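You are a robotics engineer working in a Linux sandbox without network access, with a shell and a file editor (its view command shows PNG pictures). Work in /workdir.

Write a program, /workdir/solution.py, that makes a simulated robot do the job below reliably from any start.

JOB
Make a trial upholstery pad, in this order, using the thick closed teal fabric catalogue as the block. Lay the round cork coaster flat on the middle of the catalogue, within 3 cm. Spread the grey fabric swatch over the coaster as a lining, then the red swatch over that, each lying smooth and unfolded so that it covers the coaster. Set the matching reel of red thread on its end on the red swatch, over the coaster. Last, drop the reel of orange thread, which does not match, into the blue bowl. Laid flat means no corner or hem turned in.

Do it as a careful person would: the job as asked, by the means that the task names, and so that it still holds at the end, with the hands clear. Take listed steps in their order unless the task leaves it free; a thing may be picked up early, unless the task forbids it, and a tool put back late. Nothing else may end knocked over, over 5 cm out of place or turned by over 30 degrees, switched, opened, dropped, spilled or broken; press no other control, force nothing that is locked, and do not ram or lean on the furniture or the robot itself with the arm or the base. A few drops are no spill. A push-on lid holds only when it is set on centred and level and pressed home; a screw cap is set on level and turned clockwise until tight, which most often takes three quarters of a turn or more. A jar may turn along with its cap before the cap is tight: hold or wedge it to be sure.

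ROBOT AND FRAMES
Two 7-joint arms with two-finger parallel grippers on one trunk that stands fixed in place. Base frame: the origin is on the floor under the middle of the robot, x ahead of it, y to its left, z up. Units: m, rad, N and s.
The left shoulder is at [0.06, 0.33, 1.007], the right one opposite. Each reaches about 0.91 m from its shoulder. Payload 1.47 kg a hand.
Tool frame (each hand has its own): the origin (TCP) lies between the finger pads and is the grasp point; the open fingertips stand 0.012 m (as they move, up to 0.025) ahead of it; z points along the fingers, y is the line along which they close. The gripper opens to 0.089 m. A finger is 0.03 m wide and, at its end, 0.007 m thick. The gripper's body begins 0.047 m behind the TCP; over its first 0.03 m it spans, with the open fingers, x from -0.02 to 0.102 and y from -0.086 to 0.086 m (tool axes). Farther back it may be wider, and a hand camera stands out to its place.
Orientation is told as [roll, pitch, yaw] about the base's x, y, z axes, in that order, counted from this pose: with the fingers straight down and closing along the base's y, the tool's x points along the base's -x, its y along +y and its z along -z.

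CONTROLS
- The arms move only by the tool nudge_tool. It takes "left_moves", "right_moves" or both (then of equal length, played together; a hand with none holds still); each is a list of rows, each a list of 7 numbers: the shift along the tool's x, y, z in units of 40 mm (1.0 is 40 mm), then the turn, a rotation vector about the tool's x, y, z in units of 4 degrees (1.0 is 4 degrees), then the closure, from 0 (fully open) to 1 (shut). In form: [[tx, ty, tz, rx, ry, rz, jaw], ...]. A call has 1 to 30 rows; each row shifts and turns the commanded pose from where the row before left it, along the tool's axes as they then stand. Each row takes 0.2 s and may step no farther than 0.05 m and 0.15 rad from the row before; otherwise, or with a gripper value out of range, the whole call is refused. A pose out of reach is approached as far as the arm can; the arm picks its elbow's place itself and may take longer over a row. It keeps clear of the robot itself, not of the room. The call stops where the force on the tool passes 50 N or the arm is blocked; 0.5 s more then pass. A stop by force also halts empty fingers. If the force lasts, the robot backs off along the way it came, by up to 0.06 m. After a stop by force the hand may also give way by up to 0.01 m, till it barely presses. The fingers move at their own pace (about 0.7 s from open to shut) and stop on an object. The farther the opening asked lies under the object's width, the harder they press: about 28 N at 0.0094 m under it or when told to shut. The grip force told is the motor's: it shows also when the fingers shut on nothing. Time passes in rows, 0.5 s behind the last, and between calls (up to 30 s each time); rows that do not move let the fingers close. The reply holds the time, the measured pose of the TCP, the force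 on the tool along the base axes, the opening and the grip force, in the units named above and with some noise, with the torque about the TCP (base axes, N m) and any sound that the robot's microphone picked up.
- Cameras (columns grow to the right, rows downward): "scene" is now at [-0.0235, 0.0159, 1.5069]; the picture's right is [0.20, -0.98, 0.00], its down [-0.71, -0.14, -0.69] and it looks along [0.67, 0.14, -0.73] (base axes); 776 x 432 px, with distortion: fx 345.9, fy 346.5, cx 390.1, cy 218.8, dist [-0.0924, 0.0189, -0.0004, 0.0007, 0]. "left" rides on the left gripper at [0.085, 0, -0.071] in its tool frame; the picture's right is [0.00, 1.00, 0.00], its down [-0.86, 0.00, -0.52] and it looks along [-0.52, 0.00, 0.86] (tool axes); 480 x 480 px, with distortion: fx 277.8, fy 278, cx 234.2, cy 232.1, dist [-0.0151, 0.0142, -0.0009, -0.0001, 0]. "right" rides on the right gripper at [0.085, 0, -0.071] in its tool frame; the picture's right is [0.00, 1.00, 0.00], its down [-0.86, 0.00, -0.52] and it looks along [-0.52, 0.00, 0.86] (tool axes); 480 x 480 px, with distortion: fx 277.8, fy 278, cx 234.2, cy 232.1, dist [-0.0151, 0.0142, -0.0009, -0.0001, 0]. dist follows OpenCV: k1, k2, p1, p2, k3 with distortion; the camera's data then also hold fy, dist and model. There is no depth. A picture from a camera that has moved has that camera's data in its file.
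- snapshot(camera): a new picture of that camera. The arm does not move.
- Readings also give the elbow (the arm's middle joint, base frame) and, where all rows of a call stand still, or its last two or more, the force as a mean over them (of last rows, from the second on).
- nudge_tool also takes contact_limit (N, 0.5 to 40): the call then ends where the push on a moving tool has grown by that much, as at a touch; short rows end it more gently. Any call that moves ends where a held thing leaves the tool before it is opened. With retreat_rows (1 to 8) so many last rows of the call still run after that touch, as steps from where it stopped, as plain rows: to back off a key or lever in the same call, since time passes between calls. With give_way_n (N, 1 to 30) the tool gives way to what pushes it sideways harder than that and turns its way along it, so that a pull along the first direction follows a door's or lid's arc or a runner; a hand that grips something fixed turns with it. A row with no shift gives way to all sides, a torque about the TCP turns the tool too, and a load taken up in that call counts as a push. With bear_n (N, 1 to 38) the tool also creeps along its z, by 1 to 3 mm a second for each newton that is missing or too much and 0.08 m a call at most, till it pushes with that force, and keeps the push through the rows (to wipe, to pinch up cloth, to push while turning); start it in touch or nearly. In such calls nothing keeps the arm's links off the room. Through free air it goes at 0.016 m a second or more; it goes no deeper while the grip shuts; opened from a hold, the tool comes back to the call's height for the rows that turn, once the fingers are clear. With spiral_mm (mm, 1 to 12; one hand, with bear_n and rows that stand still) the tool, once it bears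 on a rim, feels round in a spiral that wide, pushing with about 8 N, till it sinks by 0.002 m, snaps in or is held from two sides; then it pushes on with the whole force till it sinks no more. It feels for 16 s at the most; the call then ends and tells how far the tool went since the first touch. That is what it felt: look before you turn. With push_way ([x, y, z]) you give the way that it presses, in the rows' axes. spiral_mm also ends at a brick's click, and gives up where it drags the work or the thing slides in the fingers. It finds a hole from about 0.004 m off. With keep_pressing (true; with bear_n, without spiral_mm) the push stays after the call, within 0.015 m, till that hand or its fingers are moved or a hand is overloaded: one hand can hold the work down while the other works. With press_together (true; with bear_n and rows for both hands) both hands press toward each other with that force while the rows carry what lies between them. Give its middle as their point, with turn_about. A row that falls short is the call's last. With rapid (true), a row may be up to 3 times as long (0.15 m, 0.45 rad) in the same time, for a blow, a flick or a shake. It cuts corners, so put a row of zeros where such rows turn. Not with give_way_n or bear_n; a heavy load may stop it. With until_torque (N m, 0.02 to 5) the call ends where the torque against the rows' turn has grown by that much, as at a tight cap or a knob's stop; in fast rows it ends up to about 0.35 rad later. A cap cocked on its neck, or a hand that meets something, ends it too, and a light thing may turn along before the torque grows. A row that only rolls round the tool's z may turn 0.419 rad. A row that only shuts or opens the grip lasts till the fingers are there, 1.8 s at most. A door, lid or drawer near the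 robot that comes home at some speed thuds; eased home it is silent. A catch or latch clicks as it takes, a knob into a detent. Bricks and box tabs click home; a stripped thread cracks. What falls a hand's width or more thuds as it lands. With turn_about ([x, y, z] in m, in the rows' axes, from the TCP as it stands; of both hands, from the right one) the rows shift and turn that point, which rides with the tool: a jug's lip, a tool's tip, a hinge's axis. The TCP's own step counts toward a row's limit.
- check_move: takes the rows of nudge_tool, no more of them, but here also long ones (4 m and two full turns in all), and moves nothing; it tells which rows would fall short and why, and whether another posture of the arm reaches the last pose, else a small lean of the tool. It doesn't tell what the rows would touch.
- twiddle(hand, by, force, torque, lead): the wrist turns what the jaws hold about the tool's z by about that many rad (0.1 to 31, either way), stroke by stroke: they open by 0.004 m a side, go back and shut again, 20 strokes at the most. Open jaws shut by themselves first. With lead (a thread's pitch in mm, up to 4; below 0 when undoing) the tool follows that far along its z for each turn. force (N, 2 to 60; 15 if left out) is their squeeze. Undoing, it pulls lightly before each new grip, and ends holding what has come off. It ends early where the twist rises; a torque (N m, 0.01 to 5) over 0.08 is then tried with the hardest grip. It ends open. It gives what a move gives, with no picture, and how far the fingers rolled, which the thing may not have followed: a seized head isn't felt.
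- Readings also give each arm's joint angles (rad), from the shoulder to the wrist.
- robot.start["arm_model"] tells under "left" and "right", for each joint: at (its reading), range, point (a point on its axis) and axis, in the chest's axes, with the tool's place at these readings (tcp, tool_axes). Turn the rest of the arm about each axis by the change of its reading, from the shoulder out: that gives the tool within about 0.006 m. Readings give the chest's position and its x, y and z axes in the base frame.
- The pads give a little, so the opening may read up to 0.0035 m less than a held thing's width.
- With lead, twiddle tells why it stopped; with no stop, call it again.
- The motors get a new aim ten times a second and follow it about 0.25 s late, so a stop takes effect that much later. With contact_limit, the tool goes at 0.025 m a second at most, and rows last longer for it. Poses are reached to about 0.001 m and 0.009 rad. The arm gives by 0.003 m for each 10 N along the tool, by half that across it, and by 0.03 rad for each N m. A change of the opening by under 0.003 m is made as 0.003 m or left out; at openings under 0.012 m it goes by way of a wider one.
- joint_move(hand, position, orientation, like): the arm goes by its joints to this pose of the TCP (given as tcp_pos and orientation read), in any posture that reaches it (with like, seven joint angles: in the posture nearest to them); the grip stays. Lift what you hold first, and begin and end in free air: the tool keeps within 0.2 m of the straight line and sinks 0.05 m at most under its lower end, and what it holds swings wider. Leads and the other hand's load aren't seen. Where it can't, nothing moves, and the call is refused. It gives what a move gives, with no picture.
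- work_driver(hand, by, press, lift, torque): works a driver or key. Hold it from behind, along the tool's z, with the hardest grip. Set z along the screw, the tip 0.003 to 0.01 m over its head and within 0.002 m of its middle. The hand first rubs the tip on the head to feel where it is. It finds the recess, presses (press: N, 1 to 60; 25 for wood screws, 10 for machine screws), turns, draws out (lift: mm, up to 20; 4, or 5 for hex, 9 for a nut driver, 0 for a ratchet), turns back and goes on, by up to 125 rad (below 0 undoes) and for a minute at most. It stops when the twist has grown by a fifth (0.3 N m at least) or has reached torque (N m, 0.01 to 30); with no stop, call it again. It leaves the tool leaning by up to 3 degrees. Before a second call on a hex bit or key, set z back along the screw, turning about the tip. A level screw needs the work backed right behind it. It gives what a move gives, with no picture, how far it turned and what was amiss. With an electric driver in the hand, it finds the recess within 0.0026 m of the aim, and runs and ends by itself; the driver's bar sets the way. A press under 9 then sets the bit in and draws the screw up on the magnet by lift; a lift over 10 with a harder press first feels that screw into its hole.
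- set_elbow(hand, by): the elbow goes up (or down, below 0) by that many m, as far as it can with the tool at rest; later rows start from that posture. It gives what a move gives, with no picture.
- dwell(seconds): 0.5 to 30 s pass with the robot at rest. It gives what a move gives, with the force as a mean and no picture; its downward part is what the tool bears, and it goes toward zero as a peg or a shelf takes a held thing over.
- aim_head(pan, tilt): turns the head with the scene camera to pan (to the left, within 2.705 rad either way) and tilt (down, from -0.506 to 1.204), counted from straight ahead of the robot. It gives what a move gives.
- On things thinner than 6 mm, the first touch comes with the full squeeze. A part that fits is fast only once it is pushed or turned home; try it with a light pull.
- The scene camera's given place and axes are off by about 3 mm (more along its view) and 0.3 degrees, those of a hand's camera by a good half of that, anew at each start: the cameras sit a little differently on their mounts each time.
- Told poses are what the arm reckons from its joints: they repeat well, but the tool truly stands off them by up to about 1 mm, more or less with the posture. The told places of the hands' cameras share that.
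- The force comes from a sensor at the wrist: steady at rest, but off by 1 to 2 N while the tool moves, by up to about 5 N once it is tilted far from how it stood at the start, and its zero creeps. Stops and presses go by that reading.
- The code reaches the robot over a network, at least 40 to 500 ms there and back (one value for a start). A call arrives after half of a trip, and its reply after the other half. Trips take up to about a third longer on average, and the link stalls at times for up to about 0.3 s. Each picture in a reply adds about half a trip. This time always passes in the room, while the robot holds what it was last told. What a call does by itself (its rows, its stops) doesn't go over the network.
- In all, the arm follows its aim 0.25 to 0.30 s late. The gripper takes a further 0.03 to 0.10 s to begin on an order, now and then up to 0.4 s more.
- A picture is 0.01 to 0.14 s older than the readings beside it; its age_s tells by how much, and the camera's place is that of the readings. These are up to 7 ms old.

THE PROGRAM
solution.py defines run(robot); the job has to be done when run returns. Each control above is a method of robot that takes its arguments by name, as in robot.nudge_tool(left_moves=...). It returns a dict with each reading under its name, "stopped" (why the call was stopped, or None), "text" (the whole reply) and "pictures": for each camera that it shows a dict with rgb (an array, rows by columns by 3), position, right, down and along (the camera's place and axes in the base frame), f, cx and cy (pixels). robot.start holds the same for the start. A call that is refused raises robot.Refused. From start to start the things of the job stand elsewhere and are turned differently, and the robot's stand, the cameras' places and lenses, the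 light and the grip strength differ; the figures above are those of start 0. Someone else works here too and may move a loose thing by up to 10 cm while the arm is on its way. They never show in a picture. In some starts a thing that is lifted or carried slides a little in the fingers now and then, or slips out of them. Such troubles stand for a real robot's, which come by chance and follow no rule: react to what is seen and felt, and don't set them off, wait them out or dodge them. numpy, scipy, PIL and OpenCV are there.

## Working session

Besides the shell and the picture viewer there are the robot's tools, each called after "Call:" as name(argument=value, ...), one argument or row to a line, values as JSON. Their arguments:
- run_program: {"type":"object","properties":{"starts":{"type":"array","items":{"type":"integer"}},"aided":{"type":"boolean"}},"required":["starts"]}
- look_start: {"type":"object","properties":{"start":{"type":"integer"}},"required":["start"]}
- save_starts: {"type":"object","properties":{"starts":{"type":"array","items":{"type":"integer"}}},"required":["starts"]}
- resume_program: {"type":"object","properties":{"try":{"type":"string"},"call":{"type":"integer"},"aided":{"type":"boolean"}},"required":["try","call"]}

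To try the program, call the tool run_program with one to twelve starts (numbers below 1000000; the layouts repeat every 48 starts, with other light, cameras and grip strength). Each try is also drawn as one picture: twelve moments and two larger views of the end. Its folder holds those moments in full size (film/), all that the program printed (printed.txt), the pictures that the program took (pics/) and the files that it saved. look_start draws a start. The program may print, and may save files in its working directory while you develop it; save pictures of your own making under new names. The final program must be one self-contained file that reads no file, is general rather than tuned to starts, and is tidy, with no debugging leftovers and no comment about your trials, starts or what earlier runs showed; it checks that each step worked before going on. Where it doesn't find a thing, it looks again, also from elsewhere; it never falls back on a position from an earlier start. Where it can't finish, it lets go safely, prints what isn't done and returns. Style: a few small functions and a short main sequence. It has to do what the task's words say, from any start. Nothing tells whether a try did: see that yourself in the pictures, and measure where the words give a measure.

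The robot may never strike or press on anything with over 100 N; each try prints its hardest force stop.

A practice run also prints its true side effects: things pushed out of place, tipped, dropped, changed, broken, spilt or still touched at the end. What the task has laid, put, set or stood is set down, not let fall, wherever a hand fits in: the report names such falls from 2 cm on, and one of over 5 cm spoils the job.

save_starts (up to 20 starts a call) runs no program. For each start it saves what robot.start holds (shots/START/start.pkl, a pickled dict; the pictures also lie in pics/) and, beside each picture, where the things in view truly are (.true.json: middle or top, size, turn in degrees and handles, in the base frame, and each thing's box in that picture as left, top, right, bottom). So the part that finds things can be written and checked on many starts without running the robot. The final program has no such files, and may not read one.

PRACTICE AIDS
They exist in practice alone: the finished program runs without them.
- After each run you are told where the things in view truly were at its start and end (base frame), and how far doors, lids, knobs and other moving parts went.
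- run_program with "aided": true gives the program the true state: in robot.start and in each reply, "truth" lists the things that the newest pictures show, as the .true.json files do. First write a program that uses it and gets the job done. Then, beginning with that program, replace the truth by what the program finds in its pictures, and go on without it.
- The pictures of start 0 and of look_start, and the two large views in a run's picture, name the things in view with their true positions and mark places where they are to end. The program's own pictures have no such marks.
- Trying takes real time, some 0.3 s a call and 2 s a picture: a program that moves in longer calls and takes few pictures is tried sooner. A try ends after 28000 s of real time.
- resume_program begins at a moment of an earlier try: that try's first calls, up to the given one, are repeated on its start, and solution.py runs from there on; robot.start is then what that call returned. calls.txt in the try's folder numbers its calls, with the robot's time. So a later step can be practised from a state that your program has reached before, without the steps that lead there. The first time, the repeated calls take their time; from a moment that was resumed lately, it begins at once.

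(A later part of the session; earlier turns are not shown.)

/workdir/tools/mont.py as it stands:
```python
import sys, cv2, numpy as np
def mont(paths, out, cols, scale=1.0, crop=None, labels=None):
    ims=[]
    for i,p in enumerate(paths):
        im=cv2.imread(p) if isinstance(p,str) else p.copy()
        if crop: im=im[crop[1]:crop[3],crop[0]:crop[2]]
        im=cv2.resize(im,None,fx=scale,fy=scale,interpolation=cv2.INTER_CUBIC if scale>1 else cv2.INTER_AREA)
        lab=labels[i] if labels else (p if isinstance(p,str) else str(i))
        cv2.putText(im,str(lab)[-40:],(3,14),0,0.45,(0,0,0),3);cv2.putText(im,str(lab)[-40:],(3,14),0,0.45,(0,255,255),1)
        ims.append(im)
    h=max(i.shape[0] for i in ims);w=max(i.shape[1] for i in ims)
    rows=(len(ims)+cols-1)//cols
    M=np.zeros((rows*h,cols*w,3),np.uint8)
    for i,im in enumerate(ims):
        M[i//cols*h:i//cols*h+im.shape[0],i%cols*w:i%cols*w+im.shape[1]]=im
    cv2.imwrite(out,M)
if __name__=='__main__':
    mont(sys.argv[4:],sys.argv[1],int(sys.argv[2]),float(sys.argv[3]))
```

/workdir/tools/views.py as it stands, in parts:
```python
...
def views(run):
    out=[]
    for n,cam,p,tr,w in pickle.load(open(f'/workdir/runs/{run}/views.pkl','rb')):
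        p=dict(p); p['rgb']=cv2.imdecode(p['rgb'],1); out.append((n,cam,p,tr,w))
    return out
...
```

```bash
cd /workdir && cat src/e_coaster.py src/f_cloth.py src/g_reels.py src/h_main.py
```

```text
# ---------------------------------------------------------------- the coaster

PUSH_OPENING = 0.06
SCOOP_SLOPE = rad(38)


def find_table_corner(bench, arm):
    """The table's near left corner, from a wide look that a closer one bears out."""
    ahead, left = heading(bench.ahead), heading(bench.ahead + np.pi / 2)
    for aside in (0.12, 0.25, 0.0):
        spot = at_height(bench.where(COASTER), TABLE) - 0.1 * ahead + aside * left
        wide = bench.view(arm, spot, 0.42).find(TABLE_CORNER, spot, 0.3, bench.ahead)
        if wide:
            inside = wide.at + 0.1 * heading(wide.turn) - 0.05 * heading(wide.turn + np.pi / 2)
            close = bench.view(arm, inside, 0.3).find(TABLE_CORNER, wide.at, 0.1, bench.ahead)
            if close and gap(close.at, wide.at) < 0.03:
                return close
    raise Trouble("the table's edge cannot be made out")


def push_poses(arm, start, end):
    """Where the hand begins and ends to slide the coaster, cradled between the open fingertips."""
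    way = heading(bearing(end - start))
    axes = aim(arm.outward(start) + wrap(bearing(way) - arm.outward(start), np.pi))
    behind = np.sqrt(COASTER_R ** 2 - PUSH_OPENING ** 2 / 4) + 0.015
    return [tips_at(tips + 0.0025 * UP, axes, PUSH_OPENING) for tips in (start - (behind + 0.01) * way, end - behind * way)]


def push_coaster(arm, start, end):
    (first, axes), (last, _) = push_poses(arm, start, end)
    arm.move((first + 0.07 * UP, axes, PUSH_OPENING), (first + 0.04 * UP, axes))
    if not arm.move((first, axes), step=0.005, contact_limit=4):
        arm.move((last, axes), step=0.008)
        arm.shift(0.005 * heading(bearing(start - end)))
    arm.shift(0.1 * UP)


def next_push(bench, arm, start, edge):
    """Where to slide the coaster: out over the left edge if the way is free, else away from what blocks it."""
    ahead, left = heading(edge.turn), heading(edge.turn + np.pi / 2)
    spots = [edge.at + along * ahead - 0.02 * left for along in np.arange(0.06, 0.2, 0.01)]
    detours = [start + 0.06 * heading(angle) for angle in rad(np.arange(0, 360, 15))]
    detours = [p for p in detours if 0.04 < (p - edge.at) @ ahead < 0.23 and (p - edge.at) @ left < -0.04]

    def merit(end):
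        path = np.linspace(start, end, 12)
        squeeze = min(bench.clearance(path[1:]) - min(bench.clearance(path[:1]), COASTER_R + 0.005), 0)
        return 10 * squeeze + bench.merit(arm, push_poses(arm, start, end), PUSH_OPENING) - 0.1 * gap(end, spots[2])

    direct = max(spots, key=merit)
    return direct if merit(direct) > -0.05 else max(detours + [direct], key=merit)


def scoop_pose(centre, azimuth, tilt, opening, drop=0.0):
    """The pose in which the lower finger bears the rim of a coaster that is tilted about its far edge."""
    way = heading(azimuth)
    rim = centre + COASTER_R * way + 2 * COASTER_R * (np.sin(tilt) * UP - np.cos(tilt) * way) - drop * UP
    axes = aim(azimuth, np.pi / 2 - SCOOP_SLOPE, np.pi / 2)
    upper_side = axes[:, 1] * np.sign(axes[2, 1])
    return rim + upper_side * opening / 2 - axes[:, 2] * (tip_ahead(opening) - 0.02), axes, opening


def scoop_coaster(arm, centre, azimuth):
    """Get a finger under the overhanging rim, tilt the coaster up and shut on it."""
    under, axes, opening = scoop_pose(centre, azimuth, 0, 0.05, drop=0.006)
    outside = under - 0.045 * heading(azimuth)
    arm.swing(outside + 0.12 * UP, axes)
    arm.move((outside, axes, opening), step=0.02)
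    arm.move((under, axes), step=0.005, contact_limit=4)
    arm.move(*[scoop_pose(centre, azimuth, tilt, opening) for tilt in np.linspace(0, SCOOP_SLOPE, 5)], step=0.006)
    arm.move(*[scoop_pose(centre, azimuth, SCOOP_SLOPE, width) for width in np.linspace(opening, COASTER_H, 9)[1:]])
    arm.grip(0)
    return arm.holds(COASTER_H)


def set_coaster_down(arm, centre, azimuth):
    """Rest the far edge, open, lower the near rim on the lower finger and draw it out."""
    arm.move(scoop_pose(centre, azimuth, SCOOP_SLOPE, COASTER_H, drop=-0.001)[:2], step=0.004, contact_limit=2)
    arm.move(*[scoop_pose(centre, azimuth, SCOOP_SLOPE, width) for width in np.linspace(0.015, 0.055, 5)],
             *[scoop_pose(centre, azimuth, tilt, 0.055) for tilt in rad([30, 24, 18, 13])], step=0.006)
    arm.shift(-0.03 * heading(azimuth), step=0.004)


def carry_coaster(bench, arm, centre, edge):
    inward = edge.turn - np.pi / 2
    held = scoop_coaster(arm, centre, inward + rad(10))
    if held:
        azimuth = inward + rad(35)
        goal = bench.ground(bench.where(CATALOGUE)) - 0.006 * heading(azimuth)
        lifted = arm.pos + (BOOK_H + 0.015) * UP + 0.04 * heading(inward)
        over = scoop_pose(goal, azimuth, SCOOP_SLOPE, COASTER_H, drop=-0.015)[:2]
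        arm.move((lifted, arm.axes), over, step=0.015)
        arm.view()
        if arm.holds(COASTER_H):
            set_coaster_down(arm, goal, azimuth)
        bench.seen[COASTER.name] = Sighting(bench.ground(arm.pos + COASTER_R * heading(azimuth)), 0.0, 0.0)
    else:
        arm.move((arm.pos - 0.04 * heading(inward), arm.axes, 0.05), step=0.01)
    arm.shift(0.14 * UP)
    arm.grip(OPEN)
    arm.swing(*arm.view_pose(bench.where(COASTER), 0.3))


def lay_coaster(bench):
    """Slide the coaster out over the table's edge, where it can be gripped, and lay it on the catalogue."""
    arm, edge = bench.left, None
    for _ in range(10):
        book = bench.locate(CATALOGUE, arm).at
        if edge is None:
            edge = find_table_corner(bench, arm)
        coaster = bench.locate(COASTER, arm).at
        if gap(coaster, book) < 0.015:
            bench.coaster_offset = at_height(coaster - book, 0)
            return
        if coaster[2] > TABLE:
            push_coaster(arm, coaster, bench.ground(book))
            bench.seen[COASTER.name] = Sighting(bench.ground(book), 0.0, 0.0)
        elif (edge.at - coaster) @ heading(edge.turn + np.pi / 2) < 0.026:
            carry_coaster(bench, arm, coaster, edge)
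        else:
            end = next_push(bench, arm, coaster, edge)
            push_coaster(arm, coaster, end)
            bench.seen[COASTER.name] = Sighting(end, 0.0, 0.0)
    raise Trouble("the coaster does not come to lie on the catalogue")


# ---------------------------------------------------------------- the swatches

PINCH_OPENING = 0.027
PINCH_OFFSET = 0.04                 # from the swatch's middle towards one hem
PINCH_LEAN = rad(35)
# The fingertips' way when draping: along the pull from the goal's middle, and above it.
DRAPE = [(-0.065, 0.12), (-0.045, 0.095), (-0.0125, 0.0735), (0.014, 0.047), (0.03, 0.023), (0.037, 0.006)]

Pinch = namedtuple("Pinch", "arm side azimuth")


def hem_way(pinch):
    return heading(pinch.azimuth + pinch.side * np.pi / 2)


def pinch_pose(pinch, middle, along=PINCH_OFFSET, above=0.0, opening=0.0):
    return tips_at(middle + along * hem_way(pinch) + above * UP, aim(pinch.azimuth, PINCH_LEAN), opening)


def choose_pinches(bench, swatch, book, arms):
    """How to take the swatch by one hem, and how to lay it square with the catalogue."""
    def taking(pinch):
        poses = [pinch_pose(pinch, swatch.at), pinch_pose(pinch, swatch.at, 0.0, 0.15)]
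        return bench.merit(pinch.arm, poses, PINCH_OPENING, [CATALOGUE] if swatch.at[2] > TABLE else [])

    def laying(pinch):
        poses = [pinch_pose(pinch, bench.ground(book.at), *DRAPE[i]) for i in (0, -1)]
        return bench.merit(pinch.arm, poses, PINCH_OPENING, ignore=[CATALOGUE])

    quarters = rad([0, 90, 180, 270])
    pairs = [(max((Pinch(arm, side, swatch.turn + quarter) for quarter in quarters), key=taking),
              max((Pinch(arm, side, book.turn + quarter) for quarter in quarters), key=laying))
             for arm in arms for side in (1, -1)]
    return max(pairs, key=lambda pair: taking(pair[0]) + laying(pair[1]))


def pinch_up(pinch, middle):
    """Pinch a pleat near one hem and lift until the swatch hangs free."""
    arm = pinch.arm
    arm.move((*pinch_pose(pinch, middle, above=0.08), PINCH_OPENING), pinch_pose(pinch, middle, above=0.008))
    if arm.touch_down(0.02):
        arm.press_and_shut(8.0)
    arm.move(pinch_pose(pinch, middle, -0.01, 0.15), step=0.02)
    return arm.holds(0.002)


def drape(pinch, goal):
    """Land the free hem first and draw the swatch out over the goal; then pat the pleat flat."""
    arm = pinch.arm
    arm.move(pinch_pose(pinch, goal, DRAPE[0][0], 0.15), step=0.02)
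    arm.view()
    arm.move(*[pinch_pose(pinch, goal, *point) for point in DRAPE], step=0.01)
    arm.move(*[(arm.pos, arm.axes, opening) for opening in (0.013, 0.02, 0.03, 0.04)])
    arm.shift(0.03 * UP, step=0.02)
    arm.grip(0)
    arm.move(pinch_pose(pinch, goal, above=0.015))
    arm.touch_down(0.03, force=4.0)
    arm.move((arm.pos + 0.02 * UP, arm.axes), (arm.pos + 0.1 * UP, arm.axes, OPEN))


def spread(bench, thing):
    """Lay a swatch over the coaster."""
    bench.where(thing)
    for _ in range(4):
        take, _ = choose_pinches(bench, bench.seen[thing.name], bench.seen[CATALOGUE.name], bench.arms)
        arm = take.arm
        goal = bench.pad(arm)
        swatch = bench.locate(thing, arm)
        if gap(swatch.at, goal) < 0.03:
            return
        take, lay = choose_pinches(bench, swatch, bench.seen[CATALOGUE.name], [arm])
        if pinch_up(take, swatch.at):
            drape(lay, goal)
            bench.seen[thing.name] = Sighting(bench.ground(goal), lay.azimuth, 0.0)
        else:
            arm.grip(OPEN)
    raise Trouble(f"the {thing.name} does not come to lie flat over the coaster")


# ---------------------------------------------------------------- the reels

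REEL_OPENING = 0.048
REEL_GRIP = 0.036                   # height of the grasp point over a reel's foot
AZIMUTHS = rad(np.arange(-180, 180, 15))


def best_axes(bench, arm, point, leans, ignore):
    """The most convenient way to have the hand at a point, and its merit; earlier leans are preferred."""
    def merit(rank, axes):
        beyond = (outline_of_hand(REEL_OPENING) @ axes.T @ heading(bench.ahead)).max()
        poses = [(point, axes), (point + 0.08 * UP, axes)]
        return bench.merit(arm, poses, REEL_OPENING, ignore) - 0.004 * rank - 0.3 * max(beyond - 0.05, 0)

    options = [(rank, aim(azimuth, lean)) for rank, lean in enumerate(leans) for azimuth in AZIMUTHS]
    best = max(options, key=lambda option: merit(*option))
    return best[1], merit(*best)


def choose_reel_grip(bench, reel, goal, upright):
    """The arm and the hand's axes for taking a reel and for bringing it to the goal."""
    plans = []
    for arm, (rank, lean) in product(bench.arms, enumerate(rad([40, 30, 15]))):
        take, easy = best_axes(bench, arm, bench.where(reel) + REEL_GRIP * UP, [lean], [reel])
        leave, easy_too = best_axes(bench, arm, goal, [lean] if upright else rad([0, 15, 30, 40]), [reel])
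        plans.append((easy + easy_too - 0.01 * rank, arm, take, leave))
    return max(plans, key=lambda plan: plan[0])[1:]


def take_reel(bench, arm, reel, axes):
    """Grip a standing reel, aiming by the hole in its upper end."""
    foot = bench.where(reel)
    bench.bring(arm, foot)
    hover = foot + (REEL_GRIP + 0.06) * UP - 0.04 * axes[:, 2]
    arm.move((at_height(hover, 0.95) - 0.03 * axes[:, 2], axes, REEL_OPENING), (hover, axes))
    hole = arm.view().find(REEL_HOLE, foot, 0.035)
    if not hole:
        del bench.seen[reel.name]
        return False
    bench.seen[reel.name] = hole
    arm.move((hole.at + (REEL_GRIP + 0.04) * UP, axes))
    if not arm.move((hole.at + REEL_GRIP * UP, axes), step=0.005, contact_limit=3):
        arm.move((arm.pos, axes, 0.032))
        arm.grip(0)
    return arm.holds(2 * REEL_R)


def carry_reel(bench, arm, reel, goal, axes):
    """Carry the reel to just above the goal, no higher than the things on the way demand."""
    for height in goal[2] + np.arange(0.015, 0.15, 0.02):
        way = [(at_height(arm.pos, height), arm.axes), (at_height(goal, height), axes)]
        poses = [end[:2] for _, end in arm.rows(way, 0.04)][-1:0:-1]
        points = np.vstack([pos + np.vstack([outline_of_hand(2 * REEL_R) @ turned.T, -REEL_GRIP * UP])
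                            for pos, turned in poses if pos[2] > height - 1e-6])
        if bench.clearance(points, [reel]) > 0.015:
            break
    arm.move(*way, step=0.015)
    return arm.holds(2 * REEL_R)


def let_go(arm):
    arm.move((arm.pos, arm.axes, 0.036), (arm.pos, arm.axes, 0.05))
    arm.move((arm.pos + 0.05 * UP, arm.axes), (arm.pos + 0.12 * UP, arm.axes, OPEN), step=0.02)


def stand_red_reel(bench):
    for _ in range(4):
        rough = bench.ground(bench.where(CATALOGUE)) + (COASTER_H + REEL_GRIP) * UP
        arm, take, leave = choose_reel_grip(bench, RED_REEL, rough, upright=True)
        goal = bench.pad(arm) + 0.002 * UP
        if take_reel(bench, arm, RED_REEL, take) and carry_reel(bench, arm, RED_REEL, goal + REEL_GRIP * UP, leave):
            arm.view()
            arm.move((goal + (REEL_GRIP + 0.008) * UP, leave), step=0.01)
            arm.touch_down(0.02)
            let_go(arm)
            hole = bench.view(arm, goal, 0.25).find(REEL_HOLE, goal, 0.03)
            if hole:
                bench.seen[RED_REEL.name] = hole
                return
        else:
            let_go(arm)
    raise Trouble("the red reel does not come to stand on the pad")


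def drop_orange_reel(bench):
    for _ in range(4):
        arm, take, leave = choose_reel_grip(bench, ORANGE_REEL, bench.where(BOWL) + (BOWL_H + 0.05) * UP, upright=False)
        bowl = bench.locate(BOWL, arm).at
        over = bowl + (BOWL_H + REEL_GRIP) * UP
        if take_reel(bench, arm, ORANGE_REEL, take) and carry_reel(bench, arm, ORANGE_REEL, over, leave):
            arm.view()
            arm.touch_down(arm.pos[2] - (TABLE + BOWL_H - 0.028 + 0.035 * leave[2, 0]))
            let_go(arm)
            bench.view(arm, bowl, 0.3)
            return
        else:
            let_go(arm)
    raise Trouble("the orange reel does not come to lie in the bowl")


# ---------------------------------------------------------------- the job

def run(robot):
    bench = Bench(robot)
    steps = [("lay the coaster on the catalogue", lambda: lay_coaster(bench)),
             ("spread the grey swatch", lambda: spread(bench, GREY)),
             ("spread the red swatch", lambda: spread(bench, RED)),
             ("stand the red reel on the pad", lambda: stand_red_reel(bench)),
             ("drop the orange reel into the bowl", lambda: drop_orange_reel(bench))]
    try:
        bench.scan(bench.survey([CATALOGUE, COASTER, GREY, RED, RED_REEL, ORANGE_REEL, BOWL]))
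        while steps:
            steps[0][1]()
            steps.pop(0)
        for arm in bench.arms:
            bench.park(arm)
    except (Trouble, robot.Refused) as trouble:
        print(f"Stopped, as {trouble}. Not done: {'; '.join(name for name, _ in steps)}.")
```

```bash
cd /workdir && cat dev/harness.py build.sh && ls dev tools runs && cat tools/views.py tools/drapes.py
```

```text
# ======== development harness (not part of the final program)
import json as _json, pickle as _pickle, time as _time, traceback as _tb
np.set_printoptions(precision=3, suppress=True, linewidth=200)
_run = run
_LOG = open('log.txt', 'w')
_state = {'truth': [], 't': 0, 'n': 0, 'views': []}
def _log(*a):
    print(f"[{_state['n']:3d} {_state['t']:6.1f}]", *a, file=_LOG); _LOG.flush()
_NAMES = {'catalogue': 'fabric catalogue', 'coaster': 'coaster', 'grey swatch': 'fabric swatch', 'red swatch': 'fabric swatch', 'bowl': 'slop bowl',
          'red reel': 'thread spool', 'orange reel': 'thread spool', "reel's hole": 'thread spool'}
class _Spy:
    def __init__(s, robot): s._r = robot; s.start = robot.start; s.Refused = robot.Refused
    def __getattr__(s, name):
        def call(**kw):
            _state['n'] += 1
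            try: r = getattr(s._r, name)(**kw)
            except s.Refused as e:
                _log('REFUSED', name, str(e)[:300]); raise
            _state['t'] = r.get('t', _state['t'])
            if name == 'snapshot':
                _state['truth'] = r.get('truth', [])
                p = dict(r['pictures'][kw['camera']]); p['rgb'] = cv2.imencode('.png', p['rgb'])[1]
                _state['views'].append((_state['n'], kw['camera'], p, _state['truth'], r.get(kw['camera'] + '_width')))
            extra = [l for l in r['text'].split('\n') if not l.startswith(('t:', 'left_', 'right_', 'chest', 'head pan', 'taken', 'left joints', 'right joints')) and 'changed by as much' not in l]
            side = kw.get('hand') or ('left' if 'left_moves' in kw else 'right' if 'right_moves' in kw else None)
            if side:
                opt = {k: v for k, v in kw.items() if k in ('contact_limit', 'bear_n')}
                _log(' ', name[:5], side[0], np.array(r[side + '_tcp_pos']), 'w', r[side + '_width'], 'F', np.round(r[side + '_contact_force'], 1), 'q', np.round(r[side + '_joint angles'], 1), 'el', round(r[side + '_elbow'][2], 2), opt or '', ('!! ' + ' | '.join(extra)[:260]) if extra else '')
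            return r
        return call
_find = View.find
def _spy_find(self, thing, near, reach, facing=0.0):
    f = _find(self, thing._replace(least_score=0), near, reach, facing)
    ts = [t for t in _state['truth'] if t['name'] == _NAMES.get(thing.name) and 'centre' in t]
    note = ''
    if ts:
        t = min(ts, key=lambda t: gap(t['centre'], f.at))
        note = f"err {np.round((f.at - t['centre'])[:2] * 1000)} " + ' '.join(f'{k}={t[k]}' for k in ('centre', 'tilt', 'lies_open', 'top_z') if k in t)
    _log('SEE', thing.name, f'{f.score:.2f}', 'ok' if f.score >= thing.least_score else 'NO', f.at, f'{np.degrees(f.turn):.0f}', note)
    return f if f.score >= thing.least_score else None
View.find = _spy_find
def _trace(name):
    fn = globals()[name]
    def wrapped(*a, **k):
        _log('>>', name); out = fn(*a, **k)
        if isinstance(out, (bool, np.bool_)): _log('<<', name, out)
        return out
    globals()[name] = wrapped
for _n in ('lay_coaster push_coaster scoop_coaster set_coaster_down spread pinch_up drape take_reel carry_reel stand_red_reel drop_orange_reel' + ' ' + globals().get('_EXTRA', '')).split():
    if _n in globals(): _trace(_n)
def run(robot):
    try: globals().get('_experiment', _run)(_Spy(robot))
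    except Exception:
        _log(_tb.format_exc()); print(_tb.format_exc()[-600:])
    _pickle.dump(_state['views'], open('views.pkl', 'wb'))
#!/bin/bash
# build.sh dev [extra.py] | final
cd /workdir
if [ "$1" = dev ]; then cat src/*.py $2 dev/harness.py > solution.py; else cat src/*.py > solution.py; fi
python3 -c "import ast;ast.parse(open('solution.py').read())"
dev:
collect.py
e1.py
e2.py
e3.py
e4.py
e5.py
e6.py
e7.py
e8.py
harness.py
lib.py
x1.py

runs:
002_start1
005_start0
006_start0
007_start0
008_start0
009_start0
010_start0
011_start0
012_start0
013_start0
014_start10
014_start13
014_start15
014_start17
014_start19
014_start21
014_start23
014_start28
014_start33
014_start35
014_start44
014_start5
015_start0
015_start5
016_start5
017_start14
017_start15
017_start18
017_start2
017_start31
017_start39
017_start44
017_start47

tools:
cam.py
data.py
drapes.py
evalsee.py
mont.py
plancheck.py
stats.py
stats2.py
stats3.py
truth.py
views.py
import pickle, cv2, numpy as np, sys
sys.path.insert(0,'/workdir/tools')
from mont import mont
def views(run):
    out=[]
    for n,cam,p,tr,w in pickle.load(open(f'/workdir/runs/{run}/views.pkl','rb')):
        p=dict(p); p['rgb']=cv2.imdecode(p['rgb'],1); out.append((n,cam,p,tr,w))
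    return out
if __name__=='__main__':
    run=sys.argv[1]; cols=int(sys.argv[2]); scale=float(sys.argv[3]); want=[int(x) for x in sys.argv[4:]]
    V=[v for v in views(run) if (v[0] in want if want else v[1]!='scene')]
    mont([v[2]['rgb'][:,:,::-1] for v in V],'/workdir/view/t.jpg',cols,scale,labels=[f'{v[0]} {v[1]}' for v in V])
import sys,re,glob,json; sys.path.insert(0,'/workdir/tools')
from views import *
np.set_printoptions(precision=1,suppress=True,linewidth=200)
ims=[];labs=[]
for run in sys.argv[1:]:
  for d in sorted(glob.glob(f'/workdir/runs/{run}*')):
    name=d.split('/')[-1]; V=views(name); L=open(d+'/log.txt').read().split('\n')
    for i,l in enumerate(L):
        if '>> drape' in l:
            n=int(l[1:4]); vs=[v for v in V if v[0]>n]
            if len(vs)<3: continue
            hang=vs[0]; p=hang[2]
            az=np.arctan2(-p['down'][1],-p['down'][0]); e1=np.array([np.cos(az),np.sin(az)]); e2=np.array([-e1[1],e1[0]])
            co=[t for v in V if v[0]<=vs[2][0] for t in v[3] if t['name']=='coaster']; co=np.array(co[-1].get('centre',co[-1].get('top')))[:2]
            col='grey' if 'grey' in [x for x in L[:i] if 'SEE' in x][-1] else 'red'
            sw=[t for t in vs[2][3] if t['name']=='fabric swatch' and np.linalg.norm(np.array(t['centre'][:2])-co)<0.08]
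            if not sw: print(name,col,'not on pad'); continue
            t=max(sw,key=lambda t:t['centre'][2]); c=np.array(t['own_corners'])[:,:2]; e=np.array(t['centre'][:2])-co
            side=-np.sign((np.array(p['position'][:2])-co)@e2)
            a=np.degrees(np.arctan2(*((c[1]-c[0])+(c[2]-c[3]))[::-1])-az); a=(a+45)%90-45
            margin=min(abs(np.cross(np.append(c[(k+1)%4]-c[k],0),np.append(co-c[k],0))[2])/np.linalg.norm(c[(k+1)%4]-c[k]) for k in range(4))-0.05
            tr=[x for x in hang[3] if x['name']=='fabric swatch' and x['centre'][2]>0.8]
            hc=''
            if tr:
                q=np.array(tr[0]['own_corners'])-np.append(co,0.784); q=np.c_[q[:,:2]@e1,q[:,:2]@e2*side,q[:,2]]*1000; q=q[np.argsort(q[:,2])]; hc=' '.join(str(x.round().astype(int)) for x in q)
            print(f"{name:12s} {col:4s} {hang[1][0]} side{side:+.0f} fwd {e@e1*1000:5.1f} pull {e@e2*side*1000:5.1f} turn {a*side:5.1f} margin {margin*1000:4.1f} open {t['lies_open']} top {t['top_z']} {hc}")
            ims+= [p['rgb'][120:440,80:400,::-1],vs[2][2]['rgb'][0:320,80:400,::-1]]; labs+=[f'{name[4:]} {col}']*2
mont(ims,'/workdir/view/t.jpg',8,0.72,labels=labs)
```

```bash
cd /workdir && ls runs/017_start14 runs/017_start14/film | head -50 && cat runs/017_start14/printed.txt | head && grep -v '  nudge\|  joint' runs/017_start14/log.txt | cut -c1-200
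```

```text
runs/017_start14:
calls.txt
film
film.png
log.txt
pics
printed.txt
solution.py
views.pkl

runs/017_start14/film:
00_0s.png
01_18s.png
02_45s.png
03_62s.png
04_85s.png
05_103s.png
06_134s.png
07_166s.png
08_211s.png
09_252s.png
10_307s.png
11_343s.png
[  5   12.8] SEE catalogue 0.92 ok [0.495 0.07  0.75 ] -45 err [-2.  2.] centre=[0.497, 0.068, 0.764] tilt=0
[  5   12.8] SEE coaster 0.72 ok [0.486 0.301 0.75 ] 4 err [-3. -0.] centre=[0.489, 0.301, 0.753] tilt=0
[  5   12.8] SEE grey swatch 0.90 ok [0.743 0.14  0.75 ] 1 err [-3.  1.] centre=[0.746, 0.139, 0.751] lies_open=1.0 top_z=0.752
[  5   12.8] SEE red swatch 0.70 ok [ 0.74 -0.02  0.75] -3 err [-6.  1.] centre=[0.746, -0.021, 0.751] lies_open=1.0 top_z=0.752
[  5   12.8] SEE red reel 0.30 ok [ 0.448 -0.123  0.75 ] 4 err [-3.  2.] centre=[0.451, -0.125, 0.771] tilt=0
[  5   12.8] SEE orange reel 0.61 ok [ 0.436 -0.268  0.75 ] 4 err [-5.  3.] centre=[0.441, -0.271, 0.771] tilt=0
[  5   12.8] SEE bowl 0.85 ok [ 0.506 -0.526  0.75 ] 4 err [-10.   9.] centre=[0.516, -0.535, 0.793] tilt=0
[  5   12.8] >> lay_coaster
[  8   18.3] SEE catalogue 0.83 ok [0.497 0.068 0.75 ] -45 err [ 0. -0.] centre=[0.497, 0.068, 0.764] tilt=0
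[ 10   20.9] SEE table corner 0.64 ok [0.39  0.569 0.75 ] 0 
[ 12   23.0] SEE table corner 0.96 ok [0.393 0.572 0.75 ] -1 
[ 14   25.3] SEE coaster 0.89 ok [0.487 0.301 0.75 ] 4 err [-2. -0.] centre=[0.489, 0.301, 0.753] tilt=0
[ 14   25.3] >> push_coaster
[ 22   45.2] SEE catalogue 0.84 ok [0.497 0.068 0.75 ] -45 err [ 0. -0.] centre=[0.497, 0.068, 0.764] tilt=0
[ 24   48.5] SEE coaster 0.89 ok [0.511 0.549 0.75 ] 4 err [-2. -1.] centre=[0.513, 0.55, 0.753] tilt=0
[ 24   48.5] >> scoop_coaster
[ 30   62.8] << scoop_coaster True
[ 37   74.9] SEE catalogue 0.84 ok [0.497 0.068 0.75 ] -45 err [ 0. -0.] centre=[0.497, 0.068, 0.764] tilt=0
[ 39   76.8] SEE coaster 0.89 ok [0.505 0.27  0.75 ] 4 err [-1. -2.] centre=[0.506, 0.272, 0.753] tilt=0
[ 41   77.8] SEE coaster 0.89 ok [0.505 0.271 0.75 ] 4 err [-1. -1.] centre=[0.506, 0.272, 0.753] tilt=0
[ 41   77.8] >> push_coaster
[ 48   88.6] SEE catalogue 0.84 ok [0.497 0.068 0.75 ] -45 err [ 0. -0.] centre=[0.497, 0.068, 0.764] tilt=0
[ 50   90.7] SEE coaster 0.85 ok [0.452 0.301 0.75 ] 4 err [-1.  0.] centre=[0.453, 0.301, 0.753] tilt=0
[ 50   90.7] >> push_coaster
[ 58  110.4] SEE catalogue 0.83 ok [0.497 0.068 0.75 ] -45 err [ 0. -0.] centre=[0.497, 0.068, 0.764] tilt=0
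[ 60  113.7] SEE coaster 0.89 ok [0.56  0.548 0.75 ] 4 err [-2. -1.] centre=[0.562, 0.549, 0.753] tilt=0
[ 60  113.7] >> scoop_coaster
[ 66  127.7] << scoop_coaster True
[ 69  136.1] >> set_coaster_down
[ 77  150.4] SEE catalogue 0.84 ok [0.497 0.068 0.75 ] -45 err [ 0. -0.] centre=[0.497, 0.068, 0.764] tilt=0
[ 79  151.7] SEE coaster 0.93 ok [0.501 0.067 0.778] 4 err [-0.  1.] centre=[0.501, 0.066, 0.781] tilt=0
[ 79  151.7] >> spread
[ 81  153.0] SEE catalogue 0.84 ok [0.497 0.068 0.75 ] -45 err [ 0. -0.] centre=[0.497, 0.068, 0.764] tilt=0
[ 83  155.3] SEE grey swatch 0.95 ok [0.747 0.14  0.75 ] 1 err [1. 1.] centre=[0.746, 0.139, 0.751] lies_open=1.0 top_z=0.752
[ 83  155.3] >> pinch_up
[ 87  168.5] << pinch_up True
[ 87  168.5] >> drape
[101  195.3] SEE catalogue 0.65 ok [0.496 0.065 0.75 ] -45 err [-1. -3.] centre=[0.497, 0.068, 0.764] tilt=0
[103  196.7] SEE grey swatch 0.78 ok [0.515 0.049 0.778] -19 err [-0. -2.] centre=[0.515, 0.051, 0.783] lies_open=1.0 top_z=0.789
[103  196.7] >> spread
[105  198.1] SEE catalogue 0.66 ok [0.496 0.066 0.75 ] -45 err [-1. -2.] centre=[0.497, 0.068, 0.764] tilt=0
[107  200.2] SEE red swatch 0.76 ok [ 0.745 -0.024  0.75 ] -3 err [-1. -3.] centre=[0.746, -0.021, 0.751] lies_open=1.0 top_z=0.752
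[107  200.2] >> pinch_up
[111  213.7] << pinch_up True
[111  213.7] >> drape
[122  232.9] SEE catalogue 0.63 ok [0.496 0.065 0.75 ] -45 err [-1. -3.] centre=[0.497, 0.068, 0.764] tilt=0
[124  234.2] SEE red swatch 0.74 ok [0.501 0.062 0.778] -41 err [-0. -1.] centre=[0.501, 0.063, 0.786] lies_open=1.0 top_z=0.791
[124  234.2] >> stand_red_reel
[129  243.1] SEE catalogue 0.68 ok [0.498 0.068 0.75 ] -45 err [ 1. -0.] centre=[0.497, 0.068, 0.764] tilt=0
[129  243.1] >> take_reel
[131  246.1] SEE reel's hole 0.93 ok [ 0.452 -0.125  0.75 ] 0 err [1. 0.] centre=[0.451, -0.125, 0.771] tilt=0
[135  252.1] << take_reel False
[139  258.0] SEE catalogue 0.68 ok [0.497 0.068 0.75 ] -45 err [ 0. -0.] centre=[0.497, 0.068, 0.764] tilt=0
[139  258.0] >> take_reel
[141  260.8] SEE reel's hole 0.00 NO [ 0.45  -0.157  0.75 ] 0 err [ 6. 56.] centre=[0.444, -0.213, 0.771] tilt=0
[141  260.8] << take_reel False
[147  270.1] SEE red reel 0.33 ok [ 0.44 -0.21  0.75] 4 err [-4.  3.] centre=[0.444, -0.213, 0.771] tilt=0
[150  274.9] SEE catalogue 0.64 ok [0.496 0.065 0.75 ] -45 err [-1. -3.] centre=[0.497, 0.068, 0.764] tilt=0
[150  274.9] >> take_reel
[152  277.9] SEE reel's hole 0.90 ok [ 0.443 -0.215  0.75 ] 0 err [-1. -2.] centre=[0.444, -0.213, 0.771] tilt=0
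[156  283.4] << take_reel True
[156  283.4] >> carry_reel
[157  288.6] << carry_reel True
[166  303.2] SEE reel's hole 0.95 ok [0.5   0.062 0.786] 0 err [-1. -2.] centre=[0.501, 0.064, 0.808] tilt=0
[166  303.2] >> drop_orange_reel
[168  306.8] SEE bowl 0.90 ok [ 0.513 -0.535  0.75 ] 4 err [-3. -0.] centre=[0.516, -0.535, 0.793] tilt=0
[168  306.8] >> take_reel
[170  310.2] SEE reel's hole 0.92 ok [ 0.44  -0.273  0.75 ] 0 err [-1. -2.] centre=[0.441, -0.271, 0.771] tilt=0
[174  316.1] << take_reel True
[174  316.1] >> carry_reel
[176  324.0] << carry_reel True
```

```bash
cd /workdir && python3 - <<'E'
import sys; sys.path.insert(0,'tools')
from views import *
V=views('017_start14')
for t in V[-1][3]: print(t)
for t in V[0][3]: print(t)
E
cat tools/mont.py dev/x1.py
```

```text
{'name': 'fabric catalogue', 'centre': [0.497, 0.068, 0.764], 'size': [0.22, 0.173, 0.028], 'yaw': 135.0, 'tilt': 0, 'foot_top_z': [0.75, 0.778]}
{'name': 'fabric swatch', 'centre': [0.515, 0.051, 0.783], 'corners': [[0.593, 0.094, 0.779], [0.476, 0.132, 0.78], [0.434, 0.011, 0.779], [0.557, -0.031, 0.779]], 'top_z': 0.788, 'own_corners': [[0.476, 0.132, 0.78], [0.434, 0.011, 0.779], [0.557, -0.031, 0.779], [0.593, 0.094, 0.779]], 'lies_open': 1.0}
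{'name': 'coaster', 'top': [0.501, 0.066, 0.784], 'size': [0.08, 0.08], 'yaw': 169.0}
{'name': 'fabric swatch', 'centre': [0.501, 0.063, 0.786], 'corners': [[0.591, 0.066, 0.78], [0.496, 0.152, 0.779], [0.41, 0.057, 0.779], [0.508, -0.026, 0.779]], 'top_z': 0.791, 'own_corners': [[0.41, 0.057, 0.779], [0.508, -0.026, 0.779], [0.591, 0.066, 0.78], [0.496, 0.152, 0.779]], 'lies_open': 1.0}
{'name': 'thread spool', 'centre': [0.501, 0.064, 0.808], 'size': [0.028, 0.028, 0.043], 'yaw': 161.0, 'tilt': 0, 'foot_top_z': [0.786, 0.829]}
{'name': 'thread spool', 'centre': [0.506, -0.522, 0.777], 'size': [0.028, 0.028, 0.043], 'yaw': -140.0, 'tilt': 0, 'foot_top_z': [0.756, 0.799]}
{'name': 'slop bowl', 'centre': [0.516, -0.535, 0.793], 'size': [0.13, 0.127, 0.085], 'yaw': 156.0, 'tilt': 0, 'foot_top_z': [0.75, 0.835]}
{'name': 'armrest cover', 'centre': [0.78, -0.484, 0.765], 'corners': [[0.884, -0.631, 0.769], [0.884, -0.339, 0.766], [0.656, -0.327, 0.765], [0.657, -0.621, 0.765]], 'top_z': 0.769, 'own_corners': [[0.656, -0.327, 0.765], [0.657, -0.621, 0.765], [0.884, -0.631, 0.769], [0.884, -0.339, 0.766]], 'lies_open': 1.0}
{'name': 'pressing board', 'centre': [0.778, -0.48, 0.757], 'size': [0.345, 0.245, 0.014], 'yaw': -90.0, 'tilt': 0, 'foot_top_z': [0.75, 0.764]}
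{'name': 'linen drawer', 'centre': [0.62, -0.668, 0.637], 'handles': [[0.402, -0.668, 0.66]], 'moves': 'slides', 'axis': [-1.0, 0.0, 0.0], 'now': 0.0, 'shut_open': [0.0, 0.32]}
{'name': 'spare sofa leg', 'centre': [0.75, -0.21, 0.879], 'size': [0.059, 0.059, 0.217], 'yaw': -86.0, 'tilt': 0, 'foot_top_z': [0.77, 0.987]}
{'name': 'coaster', 'centre': [0.489, 0.301, 0.753], 'size': [0.1, 0.1, 0.006], 'yaw': 132.0, 'tilt': 0, 'foot_top_z': [0.75, 0.756]}
{'name': 'fabric catalogue', 'centre': [0.497, 0.068, 0.764], 'size': [0.22, 0.173, 0.028], 'yaw': 135.0, 'tilt': 0, 'foot_top_z': [0.75, 0.778]}
{'name': 'fabric swatch', 'centre': [0.746, 0.139, 0.751], 'corners': [[0.812, 0.076, 0.751], [0.808, 0.205, 0.751], [0.679, 0.203, 0.751], [0.683, 0.074, 0.751]], 'top_z': 0.752, 'own_corners': [[0.679, 0.203, 0.751], [0.683, 0.074, 0.751], [0.812, 0.076, 0.751], [0.808, 0.205, 0.751]], 'lies_open': 1.0}
{'name': 'coaster', 'top': [0.489, 0.301, 0.756], 'size': [0.08, 0.08], 'yaw': 132.0}
{'name': 'fabric swatch', 'centre': [0.746, -0.021, 0.751], 'corners': [[0.813, 0.04, 0.751], [0.684, 0.047, 0.752], [0.678, -0.082, 0.751], [0.807, -0.089, 0.751]], 'top_z': 0.752, 'own_corners': [[0.684, 0.047, 0.752], [0.678, -0.082, 0.751], [0.807, -0.089, 0.751], [0.813, 0.04, 0.751]], 'lies_open': 1.0}
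{'name': 'thread spool', 'centre': [0.451, -0.125, 0.771], 'size': [0.028, 0.028, 0.043], 'yaw': 176.0, 'tilt': 0, 'foot_top_z': [0.75, 0.793]}
{'name': 'thread spool', 'centre': [0.441, -0.271, 0.771], 'size': [0.028, 0.028, 0.043], 'yaw': -30.0, 'tilt': 0, 'foot_top_z': [0.75, 0.793]}
{'name': 'slop bowl', 'centre': [0.516, -0.535, 0.793], 'size': [0.13, 0.127, 0.085], 'yaw': 156.0, 'tilt': 0, 'foot_top_z': [0.75, 0.835]}
import sys, cv2, numpy as np
def mont(paths, out, cols, scale=1.0, crop=None, labels=None):
    ims=[]
    for i,p in enumerate(paths):
        im=cv2.imread(p) if isinstance(p,str) else p.copy()
        if crop: im=im[crop[1]:crop[3],crop[0]:crop[2]]
        im=cv2.resize(im,None,fx=scale,fy=scale,interpolation=cv2.INTER_CUBIC if scale>1 else cv2.INTER_AREA)
        lab=labels[i] if labels else (p if isinstance(p,str) else str(i))
        cv2.putText(im,str(lab)[-40:],(3,14),0,0.45,(0,0,0),3);cv2.putText(im,str(lab)[-40:],(3,14),0,0.45,(0,255,255),1)
        ims.append(im)
    h=max(i.shape[0] for i in ims);w=max(i.shape[1] for i in ims)
    rows=(len(ims)+cols-1)//cols
    M=np.zeros((rows*h,cols*w,3),np.uint8)
    for i,im in enumerate(ims):
        M[i//cols*h:i//cols*h+im.shape[0],i%cols*w:i%cols*w+im.shape[1]]=im
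    cv2.imwrite(out,M)
if __name__=='__main__':
    mont(sys.argv[4:],sys.argv[1],int(sys.argv[2]),float(sys.argv[3]))

def _experiment(robot):
    bench = Bench(robot); arm = bench.right; bench.parked.add(bench.left)
    at = np.array([0.846, -0.121, 0.75])
    for side, w, force, off in [(-1, 0.025, 4, 0.04), (1, 0.025, 4, 0.04), (-1, 0.025, 8, 0.04), (1, 0.025, 8, 0.04), (-1, 0.035, 4, 0.036), (1, 0.035, 4, 0.036), (-1, 0.035, 8, 0.036), (1, 0.035, 8, 0.036), (-1, 0.025, 14, 0.04), (1, 0.025, 14, 0.04)]:
        v = bench.view(arm, at, 0.27); f = v.find(RED, at, 0.1, 0)
        if not f: break
        moved = f.at - at; at = f.at
        p = Pinch(arm, side, f.turn)
        arm.move((*pinch_pose(p, at, off, above=0.08), w), pinch_pose(p, at, off, above=0.008))
        arm.touch_down(0.02)
        r = robot.nudge_tool(right_moves=[[0.0] * 6 + [float(1 - w / OPEN)]] * 4, bear_n=force, push_way=(-arm.axes[2]).tolist(), keep_pressing=True)
        arm.read(r); tq = r['right_ft_torque']; tilt = arm.true_axes[2, 1]
        r = robot.nudge_tool(right_moves=[[0.0] * 6 + [float(1 - w / OPEN)]] * 1 + [[0.0] * 6 + [1.0]] * 4, bear_n=force, push_way=(-arm.axes[2]).tolist())
        arm.read(r); arm.pos, arm.opening = arm.true_pos, 0.0
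        arm.view()
        print('moved', np.round(moved[:2] * 1000), '| next', side, w, force, 'tq', tq, 'tilt %.4f' % tilt, 'width', arm.width)
        arm.shift(0.004 * UP); arm.grip(w + 0.01); arm.shift(0.03 * UP); arm.grip(OPEN)
```

```bash
cd /workdir && python3 - <<'E'
import sys; sys.path.insert(0,'tools')
from views import *
V=views('017_start14')
print([(v[0],v[1]) for v in V])
E
sed -n '/>> drape/,/SEE/p' runs/017_start14/log.txt | head -40 | cut -c1-190
```

```text
[(5, 'scene'), (8, 'left'), (10, 'left'), (12, 'left'), (14, 'left'), (22, 'left'), (24, 'left'), (32, 'left'), (37, 'left'), (39, 'left'), (41, 'left'), (48, 'left'), (50, 'left'), (58, 'left'), (60, 'left'), (69, 'left'), (77, 'left'), (79, 'left'), (81, 'left'), (83, 'left'), (89, 'left'), (101, 'right'), (103, 'right'), (105, 'right'), (107, 'right'), (113, 'right'), (122, 'right'), (124, 'right'), (129, 'left'), (131, 'left'), (139, 'left'), (141, 'left'), (147, 'scene'), (150, 'right'), (152, 'right'), (158, 'right'), (166, 'right'), (168, 'right'), (170, 'right'), (177, 'right'), (184, 'right')]
[ 87  168.5] >> drape
[ 88  172.3]   nudge l [0.454 0.021 0.962] w 0.0016 F [-0.7  0.3 -0.1] q [ 0.8 -0.2 -0.1  2.5  0.3  0.2 -0.4] el 1.3  
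[ 90  177.2]   nudge l [0.526 0.093 0.819] w 0.0016 F [-0.6 -0.2  0. ] q [ 0.8  0.3 -0.3  2.3  1.7  0.2 -1.8] el 1.27  
[ 91  178.8]   nudge l [0.526 0.093 0.819] w 0.04 F [-0.7 -0.2  0.3] q [ 0.8  0.3 -0.3  2.3  1.7  0.2 -1.8] el 1.27  
[ 92  179.9]   nudge l [0.526 0.094 0.849] w 0.04 F [-0.8  0.   0.2] q [ 0.8  0.2 -0.3  2.3  1.5  0.2 -1.6] el 1.29  
[ 93  181.2]   nudge l [0.526 0.093 0.848] w 0.0 F [-0.6  0.2  0.4] q [ 0.8  0.2 -0.3  2.3  1.5  0.2 -1.6] el 1.29  
[ 94  182.0]   nudge l [0.528 0.095 0.828] w 0.0 F [-0.5 -0.1  0.5] q [ 0.8  0.3 -0.3  2.3  1.6  0.2 -1.8] el 1.28  
[ 95  184.2]   nudge l [0.528 0.096 0.814] w 0.0 F [-0.5  0.   1.6] q [ 0.8  0.3 -0.3  2.3  1.7  0.2 -1.9] el 1.27 {'contact_limit': 4.0} 
[ 96  185.7]   nudge l [0.527 0.096 0.913] w 0.0884 F [-0.6  0.   0.4] q [ 0.9  0.  -0.4  2.4  0.9  0.2 -1.1] el 1.3  
[ 97  187.7]   nudge l [0.399 0.161 1.079] w 0.0884 F [-0.4  0.1  0.3] q [ 0.6 -0.5 -0.1  2.2 -0.   1.2  0. ] el 1.29  
[ 98  190.7]   joint l [0.163 0.695 1.08 ] w 0.0884 F [-0.2  0.  -0.1] q [-1.3 -0.5 -0.   2.2 -0.   1.2  0. ] el 1.29  
[ 99  193.7]   joint r [ 0.341 -0.074  1.08 ] w 0.0889 F [-0.1  0.   0.1] q [ 0.7 -0.5  0.   2.2  0.   1.2 -0. ] el 1.29  
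[100  195.3]   nudge r [ 0.416 -0.007  0.999] w 0.0889 F [-0.1 -0.2  0.5] q [ 0.7 -0.3  0.   2.4  0.   0.6 -0. ] el 1.3  
[101  195.3] SEE catalogue 0.65 ok [0.496 0.065 0.75 ] -45 err [-1. -3.] centre=[0.497, 0.068, 0.764] tilt=0
[111  213.7] >> drape
[112  217.5]   nudge r [0.452 0.109 0.962] w 0.0023 F [-0.2 -0.5  0.1] q [ 1.   0.1 -0.2  2.2 -0.1  0.2  0.1] el 1.29  
[114  222.3]   nudge r [0.524 0.039 0.819] w 0.0023 F [-0.2 -0.4  0.3] q [ 0.4  0.4  0.3  2.3  0.2 -0.1 -0.4] el 1.25  
[115  224.6]   nudge r [0.524 0.038 0.819] w 0.0395 F [-0.1 -0.2  0.4] q [ 0.4  0.4  0.3  2.3  0.2 -0.1 -0.4] el 1.25  
[116  225.6]   nudge r [0.524 0.039 0.85 ] w 0.0395 F [-0.5  0.   0.5] q [ 0.4  0.4  0.3  2.3  0.2 -0.1 -0.4] el 1.26  
[117  226.9]   nudge r [0.525 0.038 0.849] w 0.0 F [-0.3 -0.3  0.4] q [ 0.4  0.4  0.3  2.3  0.2 -0.1 -0.4] el 1.26  
[118  227.7]   nudge r [0.526 0.036 0.829] w 0.0 F [-0.1 -0.2  0.4] q [ 0.4  0.4  0.3  2.3  0.2 -0.1 -0.4] el 1.25  
[119  230.0]   nudge r [0.526 0.036 0.814] w 0.0 F [ 0.  -0.1  2.3] q [ 0.4  0.5  0.3  2.2  0.2 -0.2 -0.4] el 1.25 {'contact_limit': 4.0} 
[120  231.3]   nudge r [0.526 0.035 0.913] w 0.0889 F [-0.1 -0.7  0.6] q [ 0.4  0.2  0.3  2.2  0.2  0.1 -0.3] el 1.28  
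[121  232.9]   nudge r [ 0.415 -0.007  0.999] w 0.0889 F [-0.1 -0.2  0.1] q [ 0.5 -0.3  0.3  2.4  0.1  0.6 -0.1] el 1.3  
[122  232.9] SEE catalogue 0.63 ok [0.496 0.065 0.75 ] -45 err [-1. -3.] centre=[0.497, 0.068, 0.764] tilt=0
```

```bash
cd /workdir && python3 - <<'E'
import sys; sys.path.insert(0,'tools')
from views import *
V={v[0]:v for v in views('017_start14')}
ims=[]
for n,op in ((83,0.0888),(131,0.048),(158,0.027),(89,0.0016)):
    p=V[n][2]; im=p['rgb'][:,:,::-1].copy()
    h=op/2; tip=np.interp(op,[0, 0.02, 0.04, 0.06, 0.08, 0.0888], [0.0244, 0.0254, 0.0243, 0.0214, 0.0158, 0.0124])
    for s in (1,-1):
        P=np.array([[-0.015,s*(h-0.002),tip],[-0.015,s*(h+0.009),tip],[0.015,s*(h+0.012),tip],[0.015,s*(h+0.02),tip-0.03],[0.02,s*(h+0.05),tip-0.06],[0.02,s*(h-0.002),tip-0.07],[-0.02,s*(h-0.002),tip-0.07]])
        d=P-[0.085,0,-0.071]
        x=d@[0,1,0]; y=d@[-0.856,0,-0.517]; z=d@[-0.517,0,0.856]
        uv=np.c_[x/z*p['f']+p['cx'],y/z*p['f']+p['cy']]
        cv2.polylines(im,[cv2.convexHull(uv.astype(np.int32))],True,(0,255,0),1)
    ims.append(im)
mont(ims,'view/t.jpg',2,1.0)
E
```

```text
(no output)
```

View /workdir/view/t.jpg

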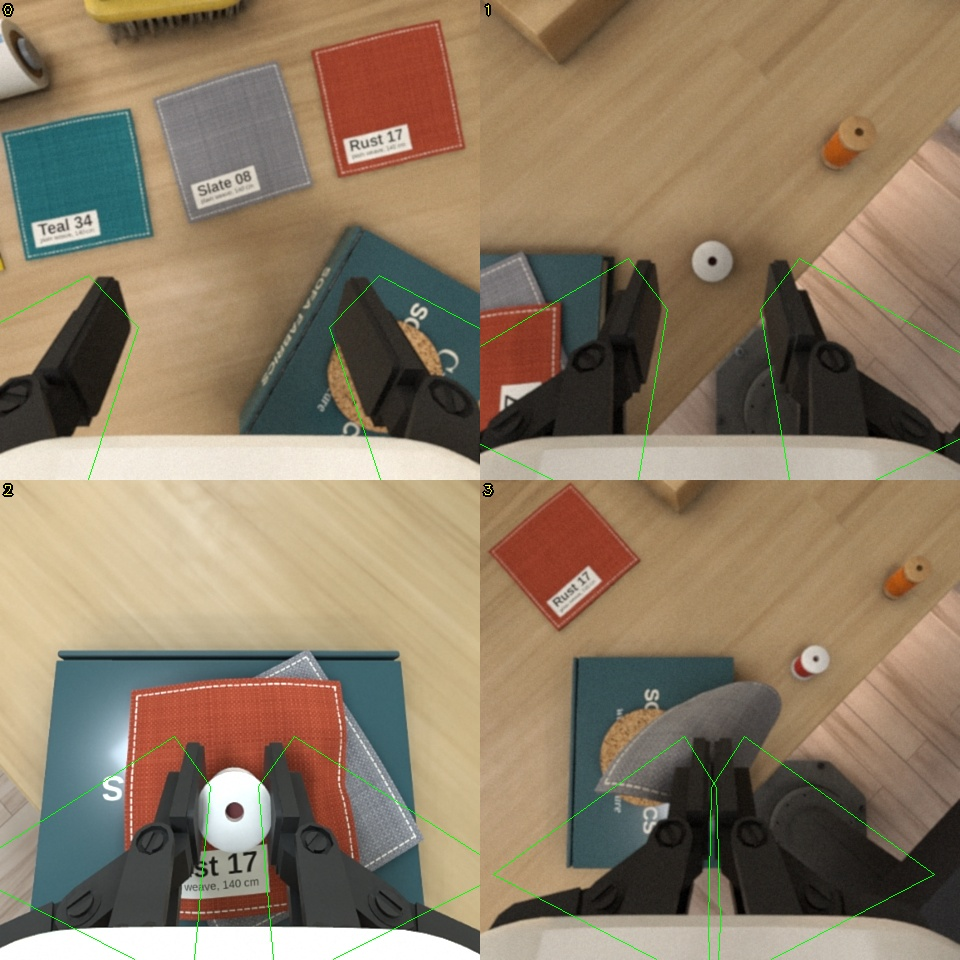

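```bash
cd /workdir && grep -B3 -A3 'left the tool' runs/01[4-7]*/log.txt | cut -c1-230
```

```text
runs/017_start14/log.txt-[ 29   61.7]   nudge l [0.506 0.579 0.817] w 0.0065 F [-0.6 -0.1  0.9] q [-0.9  0.8  0.1  1.5  0.6  1.5 -0.9] el 1.18  
runs/017_start14/log.txt-[ 30   62.8]   nudge l [0.506 0.579 0.817] w 0.006 F [-0.7 -0.4  1.2] q [-0.9  0.8  0.1  1.5  0.6  1.5 -0.9] el 1.18  
runs/017_start14/log.txt-[ 30   62.8] << scoop_coaster True
runs/017_start14/log.txt:[ 31   67.7]   nudge l [0.488 0.273 0.86 ] w 0.0 F [-0.8 -0.4  0.7] q [-0.6  0.1  0.4  2.5  1.3  0.9 -0.8] el 1.3  !! stopped in row 23 (left hand): the held thing left the tool; the commanded pose is now 
runs/017_start14/log.txt-[ 33   69.4]   nudge l [0.487 0.274 1.   ] w 0.0 F [-0.5 -0.7  0.3] q [-0.6 -0.3  0.3  2.4  1.1  1.2 -0.4] el 1.3  
runs/017_start14/log.txt-[ 34   71.2]   nudge l [0.488 0.273 1.   ] w 0.0889 F [-0.8 -0.5  0.6] q [-0.6 -0.3  0.3  2.4  1.1  1.2 -0.4] el 1.3  
runs/017_start14/log.txt-[ 35   73.3]   joint l [0.445 0.247 0.958] w 0.0889 F [-0.5 -0.1 -0.2] q [ 0.2 -0.4  0.   2.6  0.   0.7  0. ] el 1.29  
--
runs/017_start15/log.txt-[ 74  140.0]   nudge l [0.621 0.581 0.786] w 0.0273 F [-1.6  1.5  0.4] q [ 0.   0.6 -0.5  2.1 -0.5 -0.1  0.9] el 1.22  
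runs/017_start15/log.txt-[ 75  141.6]   nudge l [0.622 0.581 0.781] w 0.0273 F [-1.3  1.4  0.8] q [ 0.1  0.6 -0.5  2.1 -0.5 -0.1  0.9] el 1.22 {'contact_limit': 2.0} 
runs/017_start15/log.txt-[ 76  144.4]   nudge l [0.622 0.582 0.78 ] w 0.0 F [-1.7  2.3  6.8] q [ 0.   0.6 -0.5  2.1 -0.5 -0.1  0.9] el 1.21 {'bear_n': 8.0} 
runs/017_start15/log.txt:[ 77  145.6]   nudge l [0.629 0.57  0.812] w 0.0 F [-1.5  1.6  0.2] q [ 0.   0.5 -0.5  2.1 -0.5 -0.   0.9] el 1.23  !! stopped in row 3 (left hand): the held thing left the tool; the commanded pose is now 
runs/017_start15/log.txt-[ 77  145.6] << pinch_up False
runs/017_start15/log.txt-[ 78  147.1]   nudge l [0.629 0.57  0.812] w 0.0889 F [-1.4  1.3  0.4] q [ 0.   0.5 -0.5  2.1 -0.5 -0.   0.9] el 1.23  
runs/017_start15/log.txt-[ 79  149.6]   nudge l [0.41  0.435 1.01 ] w 0.0889 F [-0.8  0.5 -0.1] q [-0.1 -0.6 -0.2  2.5 -0.2  1.   0.1] el 1.28  
```

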